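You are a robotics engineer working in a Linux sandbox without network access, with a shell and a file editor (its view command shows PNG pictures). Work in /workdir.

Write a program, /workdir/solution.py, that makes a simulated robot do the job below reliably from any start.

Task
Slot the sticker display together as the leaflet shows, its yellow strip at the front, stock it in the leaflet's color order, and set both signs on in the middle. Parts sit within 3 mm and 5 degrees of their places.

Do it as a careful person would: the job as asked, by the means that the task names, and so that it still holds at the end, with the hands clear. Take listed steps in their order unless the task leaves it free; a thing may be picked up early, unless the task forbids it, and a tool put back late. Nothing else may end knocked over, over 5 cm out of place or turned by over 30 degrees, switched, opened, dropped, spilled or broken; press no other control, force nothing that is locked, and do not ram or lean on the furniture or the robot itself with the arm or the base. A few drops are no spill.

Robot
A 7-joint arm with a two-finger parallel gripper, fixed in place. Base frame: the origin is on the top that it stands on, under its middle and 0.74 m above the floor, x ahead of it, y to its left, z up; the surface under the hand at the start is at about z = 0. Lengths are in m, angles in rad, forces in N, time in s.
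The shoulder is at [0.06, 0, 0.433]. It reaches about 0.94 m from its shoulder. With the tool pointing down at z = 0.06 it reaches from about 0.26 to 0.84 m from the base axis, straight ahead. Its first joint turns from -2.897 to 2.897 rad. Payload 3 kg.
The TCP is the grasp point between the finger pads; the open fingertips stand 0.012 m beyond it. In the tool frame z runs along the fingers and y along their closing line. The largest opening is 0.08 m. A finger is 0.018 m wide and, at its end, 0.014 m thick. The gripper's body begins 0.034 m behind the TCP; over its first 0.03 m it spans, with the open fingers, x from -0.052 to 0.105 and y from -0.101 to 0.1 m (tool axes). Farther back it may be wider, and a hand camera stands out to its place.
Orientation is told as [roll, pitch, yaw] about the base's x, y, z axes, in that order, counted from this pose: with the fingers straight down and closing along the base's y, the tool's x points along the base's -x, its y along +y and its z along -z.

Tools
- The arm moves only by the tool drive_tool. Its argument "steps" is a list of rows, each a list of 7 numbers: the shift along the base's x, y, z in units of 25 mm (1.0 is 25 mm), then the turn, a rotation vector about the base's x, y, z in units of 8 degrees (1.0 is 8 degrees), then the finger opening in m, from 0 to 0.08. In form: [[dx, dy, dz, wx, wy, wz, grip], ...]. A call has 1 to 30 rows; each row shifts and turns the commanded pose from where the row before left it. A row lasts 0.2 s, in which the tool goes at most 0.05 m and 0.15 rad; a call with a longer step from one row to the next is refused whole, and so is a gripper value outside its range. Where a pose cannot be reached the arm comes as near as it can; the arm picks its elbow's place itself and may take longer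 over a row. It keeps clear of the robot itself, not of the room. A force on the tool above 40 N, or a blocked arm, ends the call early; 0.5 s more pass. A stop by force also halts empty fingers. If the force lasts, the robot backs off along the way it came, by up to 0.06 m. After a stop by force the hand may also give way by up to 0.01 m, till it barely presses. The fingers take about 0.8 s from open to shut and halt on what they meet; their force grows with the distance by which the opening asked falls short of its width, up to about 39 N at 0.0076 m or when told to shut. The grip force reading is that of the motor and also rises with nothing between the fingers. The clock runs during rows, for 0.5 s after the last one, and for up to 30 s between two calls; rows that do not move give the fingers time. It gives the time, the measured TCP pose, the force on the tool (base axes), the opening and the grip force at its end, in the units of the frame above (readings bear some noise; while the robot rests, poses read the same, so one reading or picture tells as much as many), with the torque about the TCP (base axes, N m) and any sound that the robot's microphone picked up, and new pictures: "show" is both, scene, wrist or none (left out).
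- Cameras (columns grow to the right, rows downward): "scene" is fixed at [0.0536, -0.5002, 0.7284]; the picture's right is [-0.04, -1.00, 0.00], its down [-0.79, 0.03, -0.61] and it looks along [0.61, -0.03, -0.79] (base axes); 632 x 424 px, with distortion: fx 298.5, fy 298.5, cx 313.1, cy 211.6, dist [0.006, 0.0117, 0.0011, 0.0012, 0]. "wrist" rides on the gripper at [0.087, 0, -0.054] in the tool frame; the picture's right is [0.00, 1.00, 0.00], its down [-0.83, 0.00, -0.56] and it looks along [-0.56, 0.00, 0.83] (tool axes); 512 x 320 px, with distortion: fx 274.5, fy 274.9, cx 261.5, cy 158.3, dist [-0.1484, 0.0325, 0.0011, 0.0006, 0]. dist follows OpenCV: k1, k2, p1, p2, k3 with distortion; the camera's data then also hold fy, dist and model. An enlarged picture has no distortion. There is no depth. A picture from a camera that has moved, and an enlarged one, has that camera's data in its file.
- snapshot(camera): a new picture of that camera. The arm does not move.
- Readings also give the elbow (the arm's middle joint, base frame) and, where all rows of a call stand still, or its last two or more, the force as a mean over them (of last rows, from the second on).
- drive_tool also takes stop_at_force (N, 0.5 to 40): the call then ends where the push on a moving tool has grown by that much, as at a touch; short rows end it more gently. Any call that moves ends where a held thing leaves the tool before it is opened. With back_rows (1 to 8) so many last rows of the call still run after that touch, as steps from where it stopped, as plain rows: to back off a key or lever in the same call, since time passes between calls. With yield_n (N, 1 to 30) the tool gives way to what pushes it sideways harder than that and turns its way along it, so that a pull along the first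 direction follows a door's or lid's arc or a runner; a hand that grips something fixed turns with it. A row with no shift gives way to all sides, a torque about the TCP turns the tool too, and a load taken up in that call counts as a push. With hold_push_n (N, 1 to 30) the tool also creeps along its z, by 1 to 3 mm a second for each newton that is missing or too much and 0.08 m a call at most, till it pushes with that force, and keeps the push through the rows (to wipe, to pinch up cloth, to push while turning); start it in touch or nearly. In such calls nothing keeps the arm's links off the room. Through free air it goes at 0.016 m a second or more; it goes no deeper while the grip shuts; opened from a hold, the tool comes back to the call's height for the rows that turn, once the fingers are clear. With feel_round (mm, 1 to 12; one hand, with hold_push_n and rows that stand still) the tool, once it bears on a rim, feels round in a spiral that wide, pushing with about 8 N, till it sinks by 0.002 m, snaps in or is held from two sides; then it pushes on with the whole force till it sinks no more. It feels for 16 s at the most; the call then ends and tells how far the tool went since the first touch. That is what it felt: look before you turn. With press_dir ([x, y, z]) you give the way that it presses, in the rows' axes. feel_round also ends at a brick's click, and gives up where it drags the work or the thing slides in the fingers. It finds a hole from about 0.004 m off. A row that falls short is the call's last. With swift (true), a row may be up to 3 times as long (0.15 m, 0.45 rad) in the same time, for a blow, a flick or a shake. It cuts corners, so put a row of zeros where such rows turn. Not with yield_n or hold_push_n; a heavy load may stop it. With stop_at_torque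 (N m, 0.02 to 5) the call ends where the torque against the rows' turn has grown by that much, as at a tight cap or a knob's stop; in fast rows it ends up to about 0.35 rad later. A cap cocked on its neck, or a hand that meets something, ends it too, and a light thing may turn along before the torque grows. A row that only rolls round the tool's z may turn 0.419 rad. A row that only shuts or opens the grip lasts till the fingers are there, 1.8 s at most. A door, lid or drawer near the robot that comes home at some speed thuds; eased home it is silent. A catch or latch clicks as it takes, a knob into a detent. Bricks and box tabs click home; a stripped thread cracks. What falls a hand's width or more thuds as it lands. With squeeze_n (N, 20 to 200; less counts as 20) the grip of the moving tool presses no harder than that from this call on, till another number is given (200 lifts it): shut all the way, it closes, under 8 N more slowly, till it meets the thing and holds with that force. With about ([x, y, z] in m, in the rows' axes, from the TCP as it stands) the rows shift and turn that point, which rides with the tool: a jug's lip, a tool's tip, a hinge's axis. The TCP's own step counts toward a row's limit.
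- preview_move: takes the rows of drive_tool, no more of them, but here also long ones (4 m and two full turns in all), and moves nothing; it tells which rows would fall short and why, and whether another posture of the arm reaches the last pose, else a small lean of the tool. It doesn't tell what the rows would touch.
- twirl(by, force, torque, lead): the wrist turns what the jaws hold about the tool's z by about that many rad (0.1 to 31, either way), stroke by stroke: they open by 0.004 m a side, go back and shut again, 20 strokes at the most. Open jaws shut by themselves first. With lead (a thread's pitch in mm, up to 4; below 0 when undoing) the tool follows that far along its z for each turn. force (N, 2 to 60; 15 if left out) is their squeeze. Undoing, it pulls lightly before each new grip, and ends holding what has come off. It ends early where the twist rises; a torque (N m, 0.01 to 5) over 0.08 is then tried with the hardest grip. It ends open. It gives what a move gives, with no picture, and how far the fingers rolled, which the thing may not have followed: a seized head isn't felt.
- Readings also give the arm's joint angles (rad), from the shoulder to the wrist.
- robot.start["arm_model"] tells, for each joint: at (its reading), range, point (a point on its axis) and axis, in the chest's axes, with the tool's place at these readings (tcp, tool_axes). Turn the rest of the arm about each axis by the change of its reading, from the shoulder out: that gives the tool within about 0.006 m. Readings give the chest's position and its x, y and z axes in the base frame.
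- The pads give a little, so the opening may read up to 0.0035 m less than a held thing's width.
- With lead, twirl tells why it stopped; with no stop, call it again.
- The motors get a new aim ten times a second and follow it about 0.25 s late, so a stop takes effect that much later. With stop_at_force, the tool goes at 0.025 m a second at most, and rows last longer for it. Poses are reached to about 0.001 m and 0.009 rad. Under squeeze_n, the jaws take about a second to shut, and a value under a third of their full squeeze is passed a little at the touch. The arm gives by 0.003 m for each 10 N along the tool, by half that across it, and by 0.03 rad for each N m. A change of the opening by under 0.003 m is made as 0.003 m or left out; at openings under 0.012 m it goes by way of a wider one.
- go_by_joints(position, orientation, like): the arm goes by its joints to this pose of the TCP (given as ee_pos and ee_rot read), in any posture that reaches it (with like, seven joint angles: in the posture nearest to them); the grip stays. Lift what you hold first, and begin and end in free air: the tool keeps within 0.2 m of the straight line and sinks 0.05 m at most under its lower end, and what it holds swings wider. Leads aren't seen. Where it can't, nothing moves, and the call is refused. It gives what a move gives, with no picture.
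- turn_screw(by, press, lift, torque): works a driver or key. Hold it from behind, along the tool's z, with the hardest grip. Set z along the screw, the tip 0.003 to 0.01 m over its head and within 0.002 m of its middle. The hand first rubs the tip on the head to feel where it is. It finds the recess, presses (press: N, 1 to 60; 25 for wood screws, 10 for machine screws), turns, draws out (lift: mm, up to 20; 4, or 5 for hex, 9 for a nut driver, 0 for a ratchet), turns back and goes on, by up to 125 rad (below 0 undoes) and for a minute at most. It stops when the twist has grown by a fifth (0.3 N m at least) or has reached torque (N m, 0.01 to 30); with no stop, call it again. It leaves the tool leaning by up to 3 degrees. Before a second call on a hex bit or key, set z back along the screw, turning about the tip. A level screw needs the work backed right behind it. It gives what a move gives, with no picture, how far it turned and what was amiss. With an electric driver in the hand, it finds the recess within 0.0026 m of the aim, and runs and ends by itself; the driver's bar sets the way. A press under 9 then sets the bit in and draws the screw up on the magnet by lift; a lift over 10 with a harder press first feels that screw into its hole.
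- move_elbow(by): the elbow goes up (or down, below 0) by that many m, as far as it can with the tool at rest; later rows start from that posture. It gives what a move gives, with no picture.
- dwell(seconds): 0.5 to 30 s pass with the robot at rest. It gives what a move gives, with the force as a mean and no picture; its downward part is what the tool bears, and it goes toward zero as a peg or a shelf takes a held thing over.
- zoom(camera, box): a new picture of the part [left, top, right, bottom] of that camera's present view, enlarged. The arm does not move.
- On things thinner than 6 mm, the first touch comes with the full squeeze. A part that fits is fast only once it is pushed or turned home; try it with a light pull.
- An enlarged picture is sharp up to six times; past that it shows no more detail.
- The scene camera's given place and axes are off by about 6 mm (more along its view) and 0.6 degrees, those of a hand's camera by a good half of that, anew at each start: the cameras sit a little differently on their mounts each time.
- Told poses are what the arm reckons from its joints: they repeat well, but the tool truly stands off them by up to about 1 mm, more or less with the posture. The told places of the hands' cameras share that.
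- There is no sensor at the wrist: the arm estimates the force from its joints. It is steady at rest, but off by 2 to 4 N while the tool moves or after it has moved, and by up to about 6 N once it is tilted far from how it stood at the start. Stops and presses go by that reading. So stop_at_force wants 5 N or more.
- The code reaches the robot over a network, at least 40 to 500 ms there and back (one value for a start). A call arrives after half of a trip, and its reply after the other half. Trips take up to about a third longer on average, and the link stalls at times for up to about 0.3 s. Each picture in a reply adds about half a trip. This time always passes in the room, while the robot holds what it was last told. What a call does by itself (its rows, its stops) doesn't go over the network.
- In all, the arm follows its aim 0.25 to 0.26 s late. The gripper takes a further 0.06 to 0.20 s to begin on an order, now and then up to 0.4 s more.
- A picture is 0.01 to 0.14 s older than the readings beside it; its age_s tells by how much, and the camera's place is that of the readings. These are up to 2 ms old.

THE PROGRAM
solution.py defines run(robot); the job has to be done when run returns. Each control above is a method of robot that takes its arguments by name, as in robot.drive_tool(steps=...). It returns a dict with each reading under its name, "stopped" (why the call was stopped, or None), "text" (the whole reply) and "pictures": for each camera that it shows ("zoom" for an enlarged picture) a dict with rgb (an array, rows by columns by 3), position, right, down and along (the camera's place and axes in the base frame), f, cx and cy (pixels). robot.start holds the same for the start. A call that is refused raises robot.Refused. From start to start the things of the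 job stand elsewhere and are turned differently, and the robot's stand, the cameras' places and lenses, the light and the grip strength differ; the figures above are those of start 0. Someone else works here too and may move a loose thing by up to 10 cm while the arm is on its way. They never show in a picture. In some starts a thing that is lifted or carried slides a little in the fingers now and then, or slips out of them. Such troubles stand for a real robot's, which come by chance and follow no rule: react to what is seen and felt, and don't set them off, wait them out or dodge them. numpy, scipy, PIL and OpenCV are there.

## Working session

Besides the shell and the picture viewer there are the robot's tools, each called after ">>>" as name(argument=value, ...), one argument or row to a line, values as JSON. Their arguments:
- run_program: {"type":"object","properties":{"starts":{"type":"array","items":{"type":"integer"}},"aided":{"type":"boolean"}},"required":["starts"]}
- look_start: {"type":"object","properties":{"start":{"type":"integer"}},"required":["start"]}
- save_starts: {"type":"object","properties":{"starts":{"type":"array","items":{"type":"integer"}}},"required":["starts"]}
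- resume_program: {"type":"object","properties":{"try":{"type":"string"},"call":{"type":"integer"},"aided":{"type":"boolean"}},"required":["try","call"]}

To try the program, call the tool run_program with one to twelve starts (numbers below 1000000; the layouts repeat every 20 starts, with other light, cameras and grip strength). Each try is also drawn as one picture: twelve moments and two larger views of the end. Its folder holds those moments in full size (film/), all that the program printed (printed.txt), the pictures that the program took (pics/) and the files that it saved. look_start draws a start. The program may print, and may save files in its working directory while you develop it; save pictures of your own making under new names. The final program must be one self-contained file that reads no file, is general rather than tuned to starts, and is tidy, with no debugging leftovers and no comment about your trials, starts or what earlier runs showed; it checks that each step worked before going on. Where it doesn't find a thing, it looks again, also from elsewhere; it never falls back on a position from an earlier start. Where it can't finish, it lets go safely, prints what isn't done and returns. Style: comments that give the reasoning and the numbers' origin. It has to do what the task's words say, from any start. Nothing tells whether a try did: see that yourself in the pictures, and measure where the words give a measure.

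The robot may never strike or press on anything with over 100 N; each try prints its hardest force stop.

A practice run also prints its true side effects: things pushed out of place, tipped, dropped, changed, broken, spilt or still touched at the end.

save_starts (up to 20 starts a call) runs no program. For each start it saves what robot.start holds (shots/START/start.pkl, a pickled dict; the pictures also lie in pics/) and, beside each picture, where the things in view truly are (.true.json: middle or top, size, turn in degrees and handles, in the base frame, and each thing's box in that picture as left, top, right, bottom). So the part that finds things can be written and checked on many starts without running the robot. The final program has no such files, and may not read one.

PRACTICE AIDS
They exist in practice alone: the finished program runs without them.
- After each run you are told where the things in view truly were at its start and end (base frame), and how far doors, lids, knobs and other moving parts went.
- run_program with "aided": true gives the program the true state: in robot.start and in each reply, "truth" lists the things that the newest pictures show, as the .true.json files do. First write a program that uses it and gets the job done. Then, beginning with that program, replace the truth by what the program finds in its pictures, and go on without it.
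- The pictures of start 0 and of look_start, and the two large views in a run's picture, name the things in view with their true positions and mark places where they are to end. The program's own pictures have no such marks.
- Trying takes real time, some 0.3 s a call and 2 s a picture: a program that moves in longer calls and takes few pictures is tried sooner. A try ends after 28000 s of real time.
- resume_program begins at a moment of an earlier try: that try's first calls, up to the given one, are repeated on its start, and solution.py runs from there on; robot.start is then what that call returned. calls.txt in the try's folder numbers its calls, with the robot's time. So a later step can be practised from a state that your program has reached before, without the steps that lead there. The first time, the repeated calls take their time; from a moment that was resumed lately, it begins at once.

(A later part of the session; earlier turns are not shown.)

```bash
cd /workdir && cat src/30_vision.py
```

```text
# ----------------------------------------------------------------------------
# Seeing: colours give a thing's rough pose, its edges the exact one
# ----------------------------------------------------------------------------

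# Each colour from deep shade to full light, as a camera of average gain shows it.
PALETTE = {
    "mat": ((26, 42, 61), (40, 57, 78), (62, 79, 103), (88, 108, 137)),
    "wood": ((47, 35, 6), (72, 57, 27), (121, 97, 61), (199, 163, 115)),
    "white": ((68, 66, 56), (89, 88, 78), (132, 130, 121), (205, 202, 190)),
    "mint": ((20, 48, 32), (38, 69, 55), (73, 102, 84), (122, 162, 142)),
    "amber": ((74, 52, 2), (115, 88, 8), (137, 105, 16), (180, 137, 30)),
    "red": ((46, 1, 1), (84, 5, 3), (127, 21, 14), (190, 43, 38)),
    "orange": ((79, 39, 1), (115, 59, 3), (165, 87, 13), (232, 123, 30)),
    "yellow": ((84, 70, 1), (120, 100, 3), (165, 142, 16), (229, 192, 33)),
    "green": ((2, 42, 5), (6, 67, 17), (27, 99, 33), (57, 140, 66)),
    "teal": ((1, 44, 42), (2, 66, 66), (11, 100, 96), (28, 144, 138)),
    "blue": ((1, 16, 46), (2, 31, 74), (14, 54, 116), (43, 89, 170)),
    "purple": ((22, 2, 44), (43, 7, 68), (70, 30, 100), (110, 63, 151)),
    "pink": ((76, 23, 48), (106, 48, 74), (158, 88, 112), (233, 136, 169)),
    "brown": ((27, 9, 1), (46, 23, 3), (76, 40, 14), (108, 67, 39)),
}
LOOK_ALIKES = {"orange": "brown", "yellow": "amber", "amber": "yellow"}     # what may pass for each, in shade


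def tint(rgb):
    """Two numbers for the hue and its strength, and the logarithm of the brightness."""
    r, g, b = np.moveaxis(np.asarray(rgb, np.float32) + 8, -1, 0)    # the offset calms grain in the dark
    total = r + g + b
    return np.stack([r - b, (2 * g - r - b) / 3 ** 0.5], -1) / total[..., None], np.log(total / 3)


def colour_misfit(rgb, colour, gain):
    """Squared distance from a colour of the palette, in units of its spread over light and shade."""
    hue, light = tint(rgb / gain)
    shades = np.concatenate([np.linspace(*pair, 4) for pair in itertools.pairwise(PALETTE[colour])])
    hues, lights = tint(np.minimum(shades, 255 / gain))     # a bright camera cuts off the strongest channel
    expected = np.stack([np.interp(light, lights, h) for h in hues.T], -1)
    strength, way, miss = np.linalg.norm(expected, axis=-1), unit(expected), hue - expected
    grain = 0.9 / np.exp(light) / np.sqrt(gain.mean())
    along, across = (miss * way).sum(-1), miss[..., 0] * way[..., 1] - miss[..., 1] * way[..., 0]
    beyond = np.maximum(0, np.maximum(lights[0] - light, light - lights[-1]) - 0.12)
    return ((along / (0.02 + 0.1 * strength + grain)) ** 2 + (across / (0.008 + 0.035 * strength + grain)) ** 2
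            + (beyond / 0.12) ** 2)


@functools.cache
def likeness_tables(gain):
    """How well each colour fits, beside the best one (0 to 1), for 64 levels of red, green and blue.
    The levels go by the square root, so they are finer in the dark."""
    rgb = (np.indices((64, 64, 64), np.float32).reshape(3, -1).T + 0.5) ** 2 / 16
    misfits = {colour: colour_misfit(rgb, colour, np.float32(gain)) for colour in PALETTE}
    best = np.minimum(np.min(list(misfits.values()), axis=0), 12)
    return {colour: (1 / (1 + np.exp(np.minimum(misfit - best - 3, 30)))).astype(np.float32)
            for colour, misfit in misfits.items()}


class Thing:
    def __init__(self, name, shape, pose=None):
        self.name, self.shape, self.pose = name, shape, pose

    @property
    def middle(self):
        return apply(self.pose, self.shape.middle)

    @property
    def bottom(self):
        return apply(self.pose, self.shape.vertices)[:, 2].min()

    @property
    def top(self):
        return apply(self.pose, self.shape.corners)[:, 2].max()

    def hit(self, eye, rays):
        """How far each ray from the eye goes till it enters the thing (infinity if it doesn't)."""
        eye, rays = apply(inverse(self.pose), eye), rays @ self.pose[:3, :3]

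        def entry(planes, rays):
            # Shrunk a little, so that a solid does not hide its own edges.
            height, fall = planes[:, :3] @ eye + planes[:, 3] + 0.15 * MM, -planes[:, :3] @ rays.T + 1e-12
            cut = height[:, None] / fall
            first, last = np.where(fall > 0, cut, 0).max(0), np.where(fall < 0, cut, np.inf).min(0)
            return np.where(first < last, first, np.inf)

        low, high = self.shape.corners[[0, -1]]
        depth = entry(np.c_[np.r_[np.eye(3), -np.eye(3)], np.r_[-high, low]], rays)
        near = np.isfinite(depth)
        if near.any():
            depth[near] = np.min([entry(planes, rays[near]) for planes in self.shape.solids], axis=0)
        return depth


class Camera:
    """What is learnt about a camera: how it sits off its told pose, and the gain of its red, green and blue."""

    def __init__(self):
        self.error = np.zeros(6)
        self.gain = np.ones(3)


class View:
    """An enlarged (so undistorted) picture."""

    def __init__(self, picture, camera, hand=None):
        self.camera, self.hand = camera, hand
        self.rgb = picture["rgb"].astype(np.float32)
        self.told = frame(picture["position"], Rotation.from_matrix(
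            np.transpose([picture[key] for key in ("right", "down", "along")])).as_matrix())
        self.f, self.centre = picture["f"], np.array([picture["cx"], picture["cy"]])
        self.size = np.array(self.rgb.shape[1::-1])
        r, g, b = np.moveaxis((4 * np.sqrt(cv2.GaussianBlur(self.rgb, (0, 0), 0.6))).astype(np.int32), -1, 0)
        self.levels = (r * 64 + g) * 64 + b
        self.shadows = {}

    @property
    def pose(self):
        return self.told @ twist(self.camera.error)

    def likeness(self, colour):
        return likeness_tables(tuple(self.camera.gain))[colour][self.levels]

    def bluest(self):
        """The pixels of the largest blue patch. That is the mat, whatever the camera's gain."""
        blue = -cv2.blur(tint(self.rgb)[0][..., 0], (5, 5))
        _, patches = cv2.connectedComponents((blue > max(0.01, 0.35 * np.quantile(blue, 0.98))).astype(np.uint8))
        return patches == 1 + np.bincount(patches.ravel(), minlength=2)[1:].argmax()

    def project(self, points):
        q = apply(inverse(self.pose), points)
        return q[..., :2] / np.maximum(q[..., 2:], 1e-3) * self.f + self.centre

    def shows(self, pixels, border=0):
        return ((pixels >= border) & (pixels <= self.size - 1 - border)).all(-1)

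    def rays(self, pixels):
        return unit(np.c_[(pixels - self.centre) / self.f, np.ones(len(pixels))]) @ self.pose[:3, :3].T

    def on_level(self, pixels, z):
        """Where these pixels' rays come down to a height."""
        eye, rays = self.pose[:3, 3], self.rays(pixels)
        return eye + rays * ((z - eye[2]) / np.minimum(rays[:, 2], -1e-3))[:, None]

    def shadow(self, thing):
        """The distance to a thing at every other pixel, kept for as long as it stays put."""
        relative = inverse(self.pose) @ thing.pose
        if thing not in self.shadows or not np.array_equal(self.shadows[thing][0], relative):
            depth = np.full(self.size[::-1] // 2, np.inf, np.float32)
            outline = self.project(apply(thing.pose, thing.shape.corners)) / 2
            if apply(relative, thing.shape.corners)[:, 2].min() < 0:    # it reaches behind the camera
                outline = np.array([(0, 0), self.size])
            x0, y0, x1, y1 = np.clip([outline.min(0), outline.max(0) + 1], 0, self.size // 2).astype(int).ravel()
            y, x = np.mgrid[y0:y1, x0:x1].reshape(2, -1)
            depth[y, x] = thing.hit(self.pose[:3, 3], self.rays(2 * np.c_[x, y] + 0.5))
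            self.shadows[thing] = relative, depth
        return self.shadows[thing][1]


class Evidence:
    """What one view says for and against a shape at any pose, given the things known already."""

    def __init__(self, view, shape, others):
        self.view, self.shape = view, shape
        depth = np.full(view.size[::-1] // 2, 9.0, np.float32)
        taken = np.zeros(depth.shape, np.uint8)
        for other in others + ([view.hand] if view.hand else []):
            depth = np.minimum(depth, view.shadow(other))
            if {shape.colour, LOOK_ALIKES.get(shape.colour)} & set(other.shape.colours):
                taken |= np.isfinite(view.shadow(other))
        size, spread = tuple(view.size), np.ones((3, 3), np.uint8)
        self.depth = cv2.resize(cv2.erode(depth, spread), size, interpolation=cv2.INTER_NEAREST)
        taken = cv2.resize(cv2.dilate(taken, spread), size, interpolation=cv2.INTER_NEAREST) > 0
        self.votes = np.array([2 * view.likeness(colour) - 1 for colour in shape.colours])
        # Colour that a known thing accounts for speaks neither for this one nor against it.
        self.votes[0][taken] = np.minimum(self.votes[0][taken], 0)

    def weigh(self, poses, count=160):
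        """For each pose, in m^2: the votes' sum, the area that is seen, the area that faces the camera,
        and the area that is seen but says nothing."""
        view, probes = self.view, self.shape.probes
        relative = (inverse(view.pose) @ poses).astype(np.float32)
        eyes = -np.einsum("nij,ni->nj", relative[:, :3, :3], relative[:, :3, 3])
        # A few probes stand in for all, drawn by how much of the picture they take up.
        share = np.cumsum(probes.cover(eyes[::1 + len(eyes) // 8]).mean(0) + 0.02 * probes.area)
        pick = np.searchsorted(share, (np.arange(count) + 0.5) / count * share[-1])
        area = probes.cover(eyes, pick) * (share[-1] / count / np.diff(share, prepend=0)[pick])
        x, y, z = (relative[:, :3, :3] @ probes.place[pick].T + relative[:, :3, 3:]).transpose(1, 0, 2)
        z = np.maximum(z, 1e-3)
        u, v = x / z * view.f + view.centre[0] + 0.5, y / z * view.f + view.centre[1] + 0.5
        shown = (u >= 0) & (u < view.size[0]) & (v >= 0) & (v < view.size[1])
        pixel = (v * shown).astype(np.int32) * view.size[0] + (u * shown).astype(np.int32)
        seen = area * (shown & (self.depth.take(pixel) > np.sqrt(x * x + y * y + z * z) - 3 * MM))
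        votes = self.votes.take(pixel + probes.paint[pick] * self.depth.size) * probes.sign[pick]
        return np.array([(seen * votes).sum(1), seen.sum(1), area.sum(1), (seen * (votes == 0)).sum(1)])


def climb(evidence, poses, pivot, spread, rounds=12, tries=40):
    """Improves each pose by random steps, dropping the worst as it goes; returns the rest, best first.
    The spread is given along and about the pivot's axes."""
    rng = np.random.default_rng(0)
    for k in range(rounds):
        # Each step is of its own size and leaves some axes alone, or the weak axes would never settle.
        size = 0.88 ** k * 10 ** rng.uniform(-0.7, 0.2, (len(poses), tries, 1))
        steps = rng.normal(size=(len(poses), tries, 6)) * spread * size * (rng.random((len(poses), tries, 6)) < 0.45)
        steps[:, 0] = 0
        trials = (poses @ pivot)[:, None] @ twist(steps) @ inverse(pivot)
        votes = sum(e.weigh(trials.reshape(-1, 4, 4))[0] for e in evidence).reshape(len(poses), tries)
        order = np.argsort(-votes.max(1))[:max(1, len(poses) * 4 // 5)]
        poses = trials[order, votes.argmax(1)[order]]
    return poses


def edge_offsets(view, thing, others, reach):
    """Looks across the thing's visible edges for the picture's own. Returns the edge points (base frame),
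    the pixels by which each would move per metre, and the offsets found (nan where there is no edge)."""
    C = view.pose
    points, ways = apply(thing.pose, thing.shape.edges[:, 0]), thing.shape.edges[:, 1:] @ thing.pose[:3, :3].T
    rays = unit(points - C[:3, 3])
    facing = -np.einsum("nkj,nj->nk", ways[:, 1:3], rays)
    keep = np.nonzero(view.shows(view.project(points), 4) & (facing.max(1) > 0.08)
                      & (abs((ways[:, 0] * rays).sum(1)) < 0.97))[0]
    for other in {thing, view.hand, *others} - {None}:
        keep = keep[other.hit(C[:3, 3], rays[keep]) > np.linalg.norm(points[keep] - C[:3, 3], axis=1)]
    if not len(keep):
        return np.zeros((0, 3)), np.zeros((0, 3)), np.zeros(0)
    points, ways, facing = points[keep], ways[keep], facing[keep]

    q, pixels = apply(inverse(C), points), view.project(points)
    motion = (C[:3, :2].T - q[:, :2, None] / q[:, 2:, None] * C[:3, 2]) * (view.f / q[:, 2:, None])
    along = unit(np.einsum("nij,nj->ni", motion, ways[:, 0]))
    across = along[:, ::-1] * [-1, 1]
    across *= np.where(np.einsum("ni,nij,nj->n", across, motion, ways[:, 1] + ways[:, 2]) < 0, -1, 1)[:, None]
    slope = np.einsum("ni,nij->nj", across, motion)     # on the outline it points outward

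    def profile(image, offsets, aside=0):
        spots = (pixels + aside * along)[:, None] + offsets[:, None] * across[:, None]
        return cv2.remap(image, spots.astype(np.float32), None, cv2.INTER_LINEAR, borderMode=cv2.BORDER_REPLICATE)

    offsets = np.arange(-reach - 1.5, reach + 1.6, 0.5)
    rgb = sum(profile(view.rgb, offsets, aside) for aside in (-2, -1, 0, 1, 2)) / (5 * view.camera.gain)
    change = rgb[:, 4:] + rgb[:, 3:-1] - rgb[:, 1:-3] - rgb[:, :-4]
    strength, offsets = np.linalg.norm(change, axis=2), offsets[3:-3]
    strength[(slope * ways[:, 3]).sum(1)[:, None] * change.sum(2) < 0] = 0
    before, peak, after = strength[:, :-2], strength[:, 1:-1], strength[:, 2:]
    merit = (peak > before) * (peak >= after) * (peak > 14) * np.sqrt(peak) * np.exp(-(offsets / reach) ** 2)
    # On the outline, the thing's colour lies inside and seldom outside; a fold has it on both sides.
    own = view.likeness(thing.shape.colour)
    inside, outside = profile(own, offsets - 2), profile(own, offsets + 2)
    merit *= 0.2 + np.where((facing.min(1) < 0.08)[:, None], inside * (1 - 0.7 * outside), np.maximum(inside, outside))
    best = np.arange(len(points)), merit.argmax(1)
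    found = offsets[best[1]] + 0.25 * (after - before)[best] / np.maximum(2 * peak - before - after, 1e-6)[best]
    return points, slope, np.where(merit[best] > 0, found, np.nan)


def fit(group, views, others, pivot, spread, reaches=(4, 3, 2, 2), loose_camera=None, fingers=False):
    """Moves a group of things as one, till their edges lie on those in the views.

    The spread says how far it may be off, along and about the axes of the pivot (a frame in the base
    frame). With loose_camera (a spread, too) the camera's error is fitted along. Returns the share
    of the edge points that lie on an edge, and that share among the edges across the axis where it is least:
    a long thing that is off lengthwise still has most of its edges right.
    """
    camera = views[0].camera
    poses, error = [thing.pose for thing in group], camera.error
    scale = np.r_[spread, np.zeros(6) if loose_camera is None else loose_camera] + 1e-9
    state = np.zeros(12)
    for reach in reaches:
        here, rows, misses = pivot @ twist(state[:6] * scale[:6]), [], []
        for view in views:
            for thing in group + ([view.hand] if fingers else []):
                points, slope, offsets = edge_offsets(view, thing, [t for t in group + others if t is not thing], reach)
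                rows.append(np.hstack([sign * part @ T[:3, :3] for sign, T in ((thing in group, here), (-1, view.pose))
                                       for part in (slope, np.cross(points - T[:3, 3], slope))]) * scale)
                misses.append(offsets)
        J, miss = np.concatenate(rows), np.concatenate(misses)
        across, found = unit(J[:, :3] / scale[:3]) ** 2, np.isfinite(miss)
        J, miss = J[found], miss[found]
        step = np.zeros(12)
        for _ in range(6):
            # Neighbouring points err together, so each counts as if it were off by 2 pixels.
            weight = 0.25 / (1 + ((miss - J @ step) / max(0.4, reach / 5)) ** 2)
            stiffness = J.T @ (J * weight[:, None]) + np.eye(12)
            step = np.linalg.solve(stiffness, J.T @ (weight * miss) - state)
        state += step
        found[found] = abs(miss - J @ step) < 0.8
        move = pivot @ twist(state[:6] * scale[:6]) @ inverse(pivot)
        for thing, pose in zip(group, poses):
            thing.pose = move @ pose
        if loose_camera is not None:
            camera.error = error + state[6:] * scale[6:]
    return found.sum() / max(len(found), 20), (found @ across / np.maximum(across.sum(0), 1)).min()


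def agreement(thing, views, others):
    """How well the colours bear out a thing's pose (-1 to 1), and how many times over it is seen.
    Where it stands before something of its own colour, that counts half."""
    sums = np.array([Evidence(view, thing.shape, others).weigh(thing.pose[None], 400)[:, 0] for view in views])
    return (sums[:, 0] + 0.5 * sums[:, 3]).sum() / max(sums[:, 1].sum(), 1e-9), (sums[:, 1] / sums[:, 2]).sum()


Trial = collections.namedtuple("Trial", "score merit pose")


def refine(thing, views, others, pivot, near, far, hints=()):
    """Brings a pose up to date, and returns its merit (agreement plus share of edges). The pivot is in the
    thing's frame. The pose should be right within the near spread. If the pictures leave a doubt, the hints (other
    poses) are tried, and colour leads the way over the far spread; but one view says little about depth, so
    such a find has to be clearly better."""
    def tried(pose, spread, handicap):
        thing.pose = pose
        share, weakest = fit([thing], views, others, pose @ pivot, spread, (6, 4, 3, 2) if handicap else (5, 3, 2, 2))
        merit = agreement(thing, views, others)[0] + share
        return Trial(merit + weakest - handicap if merit > 1.1 or not handicap else 0, merit, thing.pose)

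    before = thing.pose
    trials = [tried(before, near, 0)]
    if trials[0].score < 2.3:
        evidence = [Evidence(view, thing.shape, others) for view in views]
        starts = [*hints, climb(evidence, before[None], pivot, np.array(far), 16)[0]]
        trials += [tried(pose, np.maximum(near, 0.4 * np.array(far)), 0.45) for pose in starts]
    _, merit, thing.pose = max(trials, key=lambda trial: trial.score)
    return merit


def guesses(evidence, stance, floor, slack, count, tumbled):
    """Poses that lay some level edge of the shape along some bit of the outline of its colour."""
    rng, shape = np.random.default_rng(0), evidence[0].shape
    places, ways = apply(stance, shape.edges[:, 0]), shape.edges[:, 1] @ stance[:3, :3].T
    level = np.nonzero((abs(ways[:, 2]) < 0.01) & ~shape.edges[:, 4].any(1))[0]
    outlines = []
    for e in evidence:
        patch = cv2.morphologyEx((e.votes[0] > 0.1).astype(np.uint8), cv2.MORPH_OPEN, np.ones((2, 2), np.uint8))
        lines = [c[:, 0] for c in cv2.findContours(patch, cv2.RETR_LIST, cv2.CHAIN_APPROX_NONE)[0] if len(c) > 24]
        chords = np.concatenate([np.c_[c, np.roll(c, 14, 0)] for c in lines] + [np.zeros((0, 4))]).reshape(-1, 2, 2)
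        chords = chords[e.view.shows(chords, 2).all(1) & np.isfinite(floor(e.view.on_level(chords[:, 0], 0.03)))]
        outlines += [(e.view, chords)] if len(chords) else []
    poses = [np.zeros((0, 4, 4))]
    for view, chords in outlines:
        n = count // len(outlines)
        edge, chord = rng.choice(level, n), rng.choice(chords, n)
        underside = floor(view.on_level(chord[:, 0], 0.01 + places[edge, 2])) + rng.uniform(-slack, slack, n)
        a, b = (view.on_level(chord[:, k], np.nan_to_num(underside) + places[edge, 2]) for k in (0, 1))
        yaw = heading((b - a).T) - heading(ways[edge].T) + np.pi * rng.integers(2, size=n)
        turned = twist(np.outer(yaw, [0, 0, 0, 0, 0, 1]))
        if tumbled:     # two turns leave the edge on its line in the picture: about itself, and in the rays' plane
            for axis, most in ((b - a, 45), (np.cross(b - a, a - view.pose[:3, 3]), 30)):
                turned = twist(np.c_[np.zeros((n, 3)), unit(axis) * rng.uniform(-most, most, (n, 1)) * DEG]) @ turned
        turned[:, :3, 3] = (a + b) / 2 - np.einsum("nij,nj->ni", turned[:, :3, :3], places[edge])
        poses.append(turned[abs(turned[:, 2, 3] - floor(turned[:, :3, 3])) <= slack] @ stance)
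    return np.concatenate(poses)


def search(thing, views, others, stances, floor, slack=0.003, lean=0.0, tumbled=False):
    """Looks for a thing that rests in one of these stances: exactly, leaning by about so much round its x,
    or tumbled any way from there. floor(points) gives the height of its underside there, give or take the slack,
    and nan where it can't be. Returns (merit, pose) of the best find."""
    shape, finds = thing.shape, [(0.0, None)]
    evidence = [Evidence(view, shape, others) for view in views]
    for stance in stances if views else ():
        poses = guesses(evidence, stance, floor, slack, 9000 if tumbled else 3000, tumbled)
        votes = sum(e.weigh(poses, 64)[0] for e in evidence) if len(poses) else np.zeros(0)
        order = np.argsort(-votes)
        poses = poses[order[votes[order] > 0.5 * votes.max(initial=0)]]
        x, y, z = np.ptp(apply(stance, shape.corners), axis=0)
        pivot = inverse(stance) @ shift(z=z / 2 * tumbled)
        tilts = 0.015 / np.maximum([y, x], z) if tumbled else np.array([lean, 0])
        rough = np.r_[0.003 + 0.05 * x, 0.003 + 0.05 * y, 0.005 if tumbled else 0.001, tilts, 0.008 / max(x, y)]
        fine = np.r_[0.003, 0.003, min(slack, 0.008), np.minimum(tilts, 0.05) + 0.004, 0.05]
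        # Colour alone may favour a look-alike, so the three best places each get to show their edges.
        for _ in range(3):
            if not len(poses) or max(merit for merit, _ in finds) > 1.5:
                break
            offsets = apply(stance @ inverse(poses[0]), poses[:, :3, :3] @ shape.middle + poses[:, :3, 3])
            here = (abs(offsets[:, :2]) < 0.015 + 0.25 * np.array([x, y])).all(1)
            watching = [e for e in evidence if e.weigh(poses[:1], 32)[1].any()]
            if watching:
                pose = climb(watching, poses[here][:30 if tumbled else 10], pivot, rough, 20 if tumbled else 12)[0]
                trial = Thing(thing.name, shape, pose)
                share, _ = fit([trial], [e.view for e in watching], others, pose @ pivot, fine)
                sums = np.array([e.weigh(trial.pose[None], 400)[:, 0] for e in watching])
                if (sums[:, 1] / sums[:, 2]).sum() > 0.4 and abs(trial.bottom - floor(trial.middle)) < 2.3 * slack:
                    finds.append((sums[:, 0].sum() / sums[:, 1].sum() + share, trial.pose))
            poses = poses[~here]
    return max(finds, key=lambda find: find[0])
```

```bash
cd /workdir && cat src/40_arm.py src/55_plans.py
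```

```text
# ----------------------------------------------------------------------------
# The arm
# ----------------------------------------------------------------------------

DOWN = np.diag([-1.0, 1.0, -1.0])     # the tool's axes where ee_rot reads zero
ROW_SHIFT, ROW_TURN = 0.025, 8 * DEG  # the units of a row of drive_tool
TIP = 0.012                           # the fingertips stand this far beyond the TCP
OPEN = 0.08


class Trouble(Exception):
    """A step did not work; the message says what was seen or felt."""


@functools.lru_cache
def hand_blocks(gap):
    """The hand as blocks (low and high corner, tool frame), measured in side views of it."""
    inner = gap / 2 / MM
    finger = [((-9, inner, -6), (9, inner + 14.5, 12)),         # pad and tip
              ((-10, inner + 6, -11), (10, inner + 18.5, -6)),  # the slant above it
              ((-10, inner + 8, -16), (10, inner + 22.5, -11)),
              ((-11, inner + 8, -34), (11, inner + 26.5, -16))]
    blocks = finger + [((x0, -y1, z0), (x1, -y0, z1)) for (x0, y0, z0), (x1, y1, z1) in finger]
    blocks += [((-24, -102, -60), (24, 102, -34)),              # body
               ((-33, -104, -130), (33, 104, -60)),
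               ((-53, -45, -93), (-26, 45, -55)),               # housing behind it
               ((69, -14, -91), (106, 14, -54)),                # camera
               ((30, -7, -106), (80, 7, -70)),                  # its stalk
               ((-60, -60, -280), (60, 60, -105))]              # wrist
    return np.array(blocks, float) * MM


def lowest(tools, blocks):
    """The height of each block's lowest corner, for one tool pose or many."""
    up = tools[..., None, 2, :3]
    return tools[..., None, 2, 3] + np.minimum(up * blocks[:, 0], up * blocks[:, 1]).sum(-1)


@functools.cache
def fingers_shape(gap):
    """The fingers (gap in mm) and the body as the hand camera sees them: they hide things, and the
    rim of each black pad is a landmark on the tool."""
    shape = Shape("white", 1000.0)
    for low, high in hand_blocks(gap * MM)[:9] / MM:
        shape.solid(corners_of(low - [1, 0.4, 0], high + [0, 0.4, 0]))
    shape.edge_step = 0.2
    for out in (EY, -EY):
        corner = 9 * EX + (gap / 2 + 9.4) * out + 9.4 * EZ
        shape.edge(corner - EZ, corner - 14 * EZ, EX, EX, bright=out)
        shape.edge(corner - out, corner - 9 * out, EX, EX, bright=EZ)
    return shape


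def lean_of(T):
    return np.arccos(np.clip(-T[..., 2, 2], -1, 1))


def yaw_of(T):
    """What is left of a tool pose without its lean: a turn about the vertical."""
    return np.arctan2(-T[..., 1, 0] - T[..., 0, 1], T[..., 1, 1] - T[..., 0, 0])


def tool_pose(position, lean=(0, 0, 0), yaw=0.0):
    return frame(position, Rotation.from_rotvec(lean).as_matrix() @ turn(EZ, yaw)[:3, :3] @ DOWN)


class Kinematics:
    """The chain that robot.start describes. It only sorts out poses that the arm can't take."""

    def __init__(self, start):
        model, chest = start["arm_model"], np.array(start["chest position"])
        self.at = np.array(model["at"])
        self.low, self.high = np.array(model["range"]).T
        self.middle = (self.low + self.high) / 2
        self.points = np.array(model["point"]) + chest
        self.axes = unit(model["axis"])
        self.tool = frame(model["tcp"] + chest, Rotation.from_matrix(np.transpose(model["tool_axes"])).as_matrix())
        self.shoulder = self.points[1]
        wrist = apply(inverse(self.tool), self.points[5])
        self.wrist_back, self.wrist_aside = -wrist[2], np.linalg.norm(wrist[:2])
        folded = self.at + (np.arange(7) == 3) * (self.high[3] - 0.1 - self.at[3])
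        self.nearest = np.linalg.norm(self.forward(folded[None])[1][0, 5] - self.shoulder)

    def forward(self, joints):
        """Tool poses, and each joint's point and axis, for rows of joint angles."""
        R, t = np.tile(np.eye(3), (len(joints), 1, 1)), np.zeros((len(joints), 3))
        points, axes = [], []
        for i, (point, axis) in enumerate(zip(self.points, self.axes)):
            points.append(R @ point + t)
            axes.append(R @ axis)
            R = R @ Rotation.from_rotvec(np.outer(joints[:, i] - self.at[i], axis)).as_matrix()
            t = points[-1] - R @ point
        tools = np.tile(np.eye(4), (len(joints), 1, 1))
        tools[:, :3, :3], tools[:, :3, 3] = R @ self.tool[:3, :3], R @ self.tool[:3, 3] + t
        return tools, np.stack(points, 1), np.stack(axes, 1)

    def wrist_turn(self, T):
        """The last joint's angle for this pose, roughly; it has no wrap inside its range."""
        angle = np.arctan2(T[..., 1, 3] - self.shoulder[1], T[..., 0, 3] - self.shoulder[0]) - yaw_of(T)
        return self.middle[6] + (angle - self.middle[6] + np.pi) % (2 * np.pi) - np.pi

    def solve(self, poses, spare=0.06):
        """Joint angles with the elbow up, and whether each pose is reached, spare rad off the stops."""
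        poses = np.array(poses)
        joints = np.array([[heading(T[:3, 3] - self.shoulder), 0.5, 0, 1.9, 0, 0.7, self.wrist_turn(T)]
                           for T in poses])
        low, high = self.low + spare, self.high - spare
        low[3] = 0.5    # the arm is straight at 0.47: beyond that the elbow would snap through
        for k in range(40):
            tools, points, axes = self.forward(joints)
            spin = Rotation.from_matrix(poses[:, :3, :3] @ tools[:, :3, :3].transpose(0, 2, 1)).as_rotvec()
            error = np.c_[poses[:, :3, 3] - tools[:, :3, 3], 0.2 * spin]
            reached = np.linalg.norm(error, axis=1) < 0.001
            if reached.all():
                break
            J = np.concatenate([np.cross(axes, tools[:, None, :3, 3] - points), 0.2 * axes], 2)
            ease = np.where((joints <= low) | (joints >= high), 0.2, 1.0) * [1, 1, 0.3, 1, 0.6, 1, 1]
            J = J * ease[:, :, None]
            damped = J.transpose(0, 2, 1) @ J + (2e-3 if k < 8 else 5e-5) * np.eye(6)
            step = ease * (J @ np.linalg.solve(damped, error[:, :, None]))[:, :, 0]
            step *= np.minimum(1, 0.4 / np.maximum(abs(step).max(1, keepdims=True), 1e-9))
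            joints = np.clip(joints + step, low, high)
        return joints, reached

    def eased(self, T):
        """Near its own base the arm can't fold enough for an upright hand: this leans it outward as far as needed."""
        out = unit((T[:3, 3] - self.shoulder) * [1, 1, 0])
        for lean in np.arange(0, 45, 1.5) * DEG:
            axes = turn(np.cross(EZ, out), lean)[:3, :3] @ T[:3, :3]
            wrist = T[:3, 3] - self.wrist_back * axes[:, 2] - self.wrist_aside * unit(out - (out @ axes[:, 2]) * axes[:, 2])
            if np.linalg.norm(wrist - self.shoulder) > self.nearest:
                break
        return frame(T[:3, 3], axes)

    def swing(self, A, B, step=0.03):
        """Poses on the way from A to B, turning the way that keeps the last joint in its range."""
        ends = [np.r_[T[:3, 3], unit(np.cross(-EZ, T[:3, 2])) * lean_of(T), self.wrist_turn(T)] for T in (A, B)]
        change = ends[1] - ends[0]
        count = 1 + int(max(np.linalg.norm(change[:3]), 0.25 * np.linalg.norm(change[3:])) / step)
        return [tool_pose(e[:3], e[3:6], heading(e[:3] - self.shoulder) - e[6])
                for e in np.linspace(*ends, count + 1)[1:]]


class Arm:
    """Moves in the base frame, on top of drive_tool's relative rows."""

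    def __init__(self, robot):
        self.robot = robot
        self.chain = Kinematics(robot.start)
        self.grip = OPEN
        self.offset = np.zeros(3)     # from the readings to where the pictures put the hand
        self.read(robot.start)
        # Rows add to the commanded pose, which no reading tells. The hand stands up to 0.5 mm off it, anew
        # after each move, so rows reckoned from the readings would add that error to the next one.
        self.aim = self.told

    def read(self, reading):
        self.reading = reading
        self.told = frame(reading["ee_pos"], Rotation.from_euler("xyz", reading["ee_rot"]).as_matrix() @ DOWN)
        self.pose = shift(*self.offset) @ self.told

    @property
    def gap(self):
        return self.reading["finger_gap"]

    @property
    def commanded(self):
        return shift(*self.offset) @ self.aim

    def drive(self, ends, **options):
        """One call, with a row for each of these poses (as the readings would tell them)."""
        legs = list(itertools.pairwise([self.aim, *ends]))
        rows = [[*(B[:3, 3] - A[:3, 3]) / ROW_SHIFT, *Rotation.from_matrix(B[:3, :3] @ A[:3, :3].T).as_rotvec() / ROW_TURN,
                 self.grip] for A, B in legs]
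        self.read(self.robot.drive_tool(steps=np.array(rows).tolist(), **options))
        stopped = self.reading["stopped"]
        if not stopped:
            self.aim = ends[-1]
        elif "row's line" in stopped:
            spots = [between(A, B, share) for A, B in legs for share in np.linspace(0, 1, 6)]
            self.aim = min(spots, key=lambda T: np.linalg.norm((T - self.told)[:3, 3]))
        else:
            self.aim = self.told
        return stopped

    def follow(self, path, pace=0.045, spin=0.14, **options):
        """Goes through these poses at so many m and rad a row, at most. Returns why it stopped, or None."""
        ends, feeling = [self.aim], "stop_at_force" in options
        path = shift(*-self.offset) @ np.array(path)
        for T, following in itertools.zip_longest(path, path[1:]):
            last = ends[-1]
            need = (np.array(apart(last, T)) / [pace, spin]).max()
            # In free air, a corner gets a row's end but a gentle bend needn't.
            if feeling or following is None or need > 0.5 or (
                    need > 0.02 and unit((T - last)[:3, 3]) @ unit((following - T)[:3, 3]) < 0.95):
                ends += [between(last, T, share) for share in np.linspace(0, 1, 2 + int(need))[1:]]
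        for first in range(1, len(ends), 30):
            if self.drive(ends[first:first + 30], **options):
                return self.reading["stopped"]
        if not feeling:     # the readings slowly correct the aim; twice their scatter off, they overrule it
            off = (np.array(apart(self.aim, self.told)) / [0.0008, 0.007]).max()
            self.aim = between(self.aim, self.told, max(0.2, 1 - 1 / max(off, 1)))
        return None

    def set_grip(self, opening, **options):
        self.grip = float(np.clip(opening, 0, OPEN))
        self.drive([self.aim], **options)

    def unwind(self):
        """Takes the plainest posture for the present pose: the elbow straight over the line to the hand."""
        with contextlib.suppress(self.robot.Refused):
            self.read(self.robot.go_by_joints(position=self.reading["ee_pos"], orientation=self.reading["ee_rot"],
                                              like=[0, 0, 0, 2.0, 0, 0.8, 0]))
            self.aim = self.told


# ----------------------------------------------------------------------------
# Planning: a chain of carries takes a part from stop to stop, till it is in its place
# ----------------------------------------------------------------------------

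PICK, PUT = 0, 1
LEAST_ROOM = (0.0015, 0.0005)   # for the hand as it picks a part, and as it puts one: then the part guides it
MOST_LEAN = 50 * DEG
CARRY_PRICE = 3.0               # on a scale where the hand's leaning by one radian costs 1

# A stop has a price for setting the part down there, and one for leaving it there. Its kind is "home" (the part's
# place in the display), "mat", "holder" (on end in one) or "dump" (on the mat, but tilted as it was found).
Stop = collections.namedtuple("Stop", "pose price end_price kind", defaults=["mat"])
# The hands are the tool poses and openings that the carry needs room for; blockers are the loose things in that room.
Carry = collections.namedtuple("Carry", "part grasp opening stop price hands blockers")


class Chains:
    """The prices of picking and of putting a part, at each stop and with each grasp. Stop 0 is where it is.
    They start out hopeful, and only those on the cheapest chain are checked, over and over, till that one stands."""

    def __init__(self, bench, part, grasps, stops, loose):
        self.bench, self.part, self.kinematics = bench, part, bench.arm.chain
        self.stops = [Stop(part.pose, np.inf, np.inf)] + stops
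        self.grasps, self.obstacles = grasps, Obstacles(bench.things(part))
        self.tolls = np.array([CARRY_PRICE * thing.bother if thing in loose else np.inf for thing in self.obstacles.things])
        poses, stop_prices, self.end_prices, _ = map(np.array, zip(*self.stops))
        floors = np.minimum(lowest(poses, part.shape.corners[None, [0, -1]])[:, 0], bench.level)
        self.prices = np.stack([self.hopeful_prices(grasp, poses, floors) for grasp in self.grasps], -1)
        self.prices[PUT] += stop_prices[:, None]
        self.within_reach, self.checks, self.rooms = set(), {}, {}
        if part is bench.held:
            self.prices[PICK, 0], self.rooms[PICK, 0, 0] = 0, np.full(len(self.tolls), Obstacles.FAR)

    def hopeful_prices(self, grasp, poses, floors):
        """Leaning costs, and so do a wrist near its stop, a long turn of it, and the likes of what went wrong before."""
        tools = poses @ np.array([grasp.tool @ turn(EX, grasp.roll), grasp.tool])[:, None]
        lean, wrist = lean_of(tools), self.kinematics.wrist_turn(tools)
        prices = lean + 0.02 * (wrist - self.kinematics.middle[6]) ** 2
        prices[PICK] += CARRY_PRICE + grasp.cost
        prices[PICK, 0] += 0.05 * abs(wrist[PICK, 0] - self.kinematics.wrist_turn(self.bench.arm.pose))
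        prices[PUT] += 0.05 * abs(wrist[PUT] - wrist[PICK, 0])
        for mishap in self.bench.mishaps:       # alike means within 15 mm and 20 degrees
            prices += 1.5 * np.exp(-(((tools - mishap) / [0.5, 0.5, 0.5, 0.015]) ** 2).sum((-2, -1)))
        return np.where((lean < MOST_LEAN) & (lowest(tools, hand_blocks(grasp.gap)).min(-1) > floors), prices, np.inf)

    def tool(self, kind, s, g):
        return self.grasps[g].over(self.stops[s].pose) if kind == PICK else self.stops[s].pose @ self.grasps[g].tool

    def hands(self, kind, s, g):
        """The tool poses and openings on the way to a stop and from it, the lowest first."""
        grasp, tool = self.grasps[g], self.tool(kind, s, g)
        if kind == PICK:
            near = grasp.over(self.stops[s].pose, 0.02)
            return [(T, grasp.entry_gap) for T in [tool, between(tool, near, 0.5), near] + self.bench.column(near, 0.08)]
        # Shut, the pads may overhang the part and land on the one beside it.
        off = grasp.leaving(self.stops[s].pose) @ tool
        return ([(T, grasp.gap) for T in [tool, off] + self.bench.column(off, 0.1)]
                + [(T, grasp.width - 0.002) for T in [tool] + self.bench.column(tool, 0.02)])

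    def check_reach(self, kind, s):
        """The first 15 mm up must go without a change of lean: the part may still be in its holder."""
        hopefuls = np.nonzero(np.isfinite(self.prices[kind, s]))[0]
        poses = [T for g in hopefuls for tool in [self.tool(kind, s, g)]
                 for T in (tool, shift(z=0.015) @ tool, self.kinematics.eased(shift(z=0.12) @ tool))]
        self.prices[kind, s, hopefuls[~self.kinematics.solve(poses)[1].reshape(-1, 3).all(1)]] = np.inf
        self.within_reach.add((kind, s))

    def check(self, kind, s, g):
        """Raises a price to the true one. It pauses at each rise, as the link may then be of no more interest."""
        if (kind, s) not in self.within_reach:
            self.check_reach(kind, s)
        hands, rooms = self.hands(kind, s, g), np.full(len(self.tolls), Obstacles.FAR)
        if np.isinf(self.prices[kind, s, g]) or self.bench.headroom(*hands[0]) < LEAST_ROOM[PUT]:
            self.prices[kind, s, g] = np.inf
            yield True
        for tool, gap in hands:
            clear = rooms >= LEAST_ROOM[kind]
            rooms = np.minimum(rooms, self.obstacles.distances(tool, hand_blocks(gap)))
            if toll := self.tolls[clear & (rooms < LEAST_ROOM[kind])].sum():
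                self.prices[kind, s, g] += toll
                yield True
        self.prices[kind, s, g] += max(0, (1, 0.5)[kind] - rooms[rooms >= LEAST_ROOM[kind]].min() / 0.008)   # tight room costs
        self.rooms[kind, s, g] = rooms

    def cheapest(self):
        """The picks and puts of the cheapest chain of up to four carries, by the prices so far."""
        to_go = self.end_prices
        for _ in range(4):
            onward = self.prices[PUT] + to_go[:, None]
            totals = self.prices[PICK] + onward.min(0)
            to_go, before = np.minimum(to_go, totals.min(1)), to_go
            if (to_go == before).all():
                break
        chain, s = [], 0
        while to_go[s] < self.end_prices[s]:
            g = totals[s].argmin()
            chain += [(PICK, s, g), (PUT, s := onward[:, g].argmin(), g)]
        return chain

    def first_carry(self):
        """The first carry of the cheapest chain that stands the checks; or None."""
        for _ in range(4000):       # some twenty seconds' worth
            chain = self.cheapest()
            unchecked = [link for link in chain if link not in self.rooms]
            if not unchecked:
                return self.carry(*chain[:2]) if chain else None
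            for link in unchecked:
                if next(self.checks.setdefault(link, self.check(*link)), False):
                    break
        return None

    def carry(self, pick, put):
        grasp, tool = self.grasps[pick[2]], self.tool(*pick)
        # Room to spare goes into a wider opening, unless that takes a finger down to the floor.
        spare = min(self.rooms[pick].min() - 0.002, self.bench.headroom(tool, grasp.entry_gap) / (abs(tool[2, 1]) + 0.01))
        blocked = (self.rooms[pick] < LEAST_ROOM[PICK]) | (self.rooms[put] < LEAST_ROOM[PUT])
        return Carry(self.part, grasp, min(OPEN, grasp.entry_gap + np.clip(spare, 0, 0.012)), self.stops[put[1]],
                     self.prices[pick] + self.prices[put], self.hands(*pick) + self.hands(*put),
                     list(itertools.compress(self.obstacles.things, blocked)))
```

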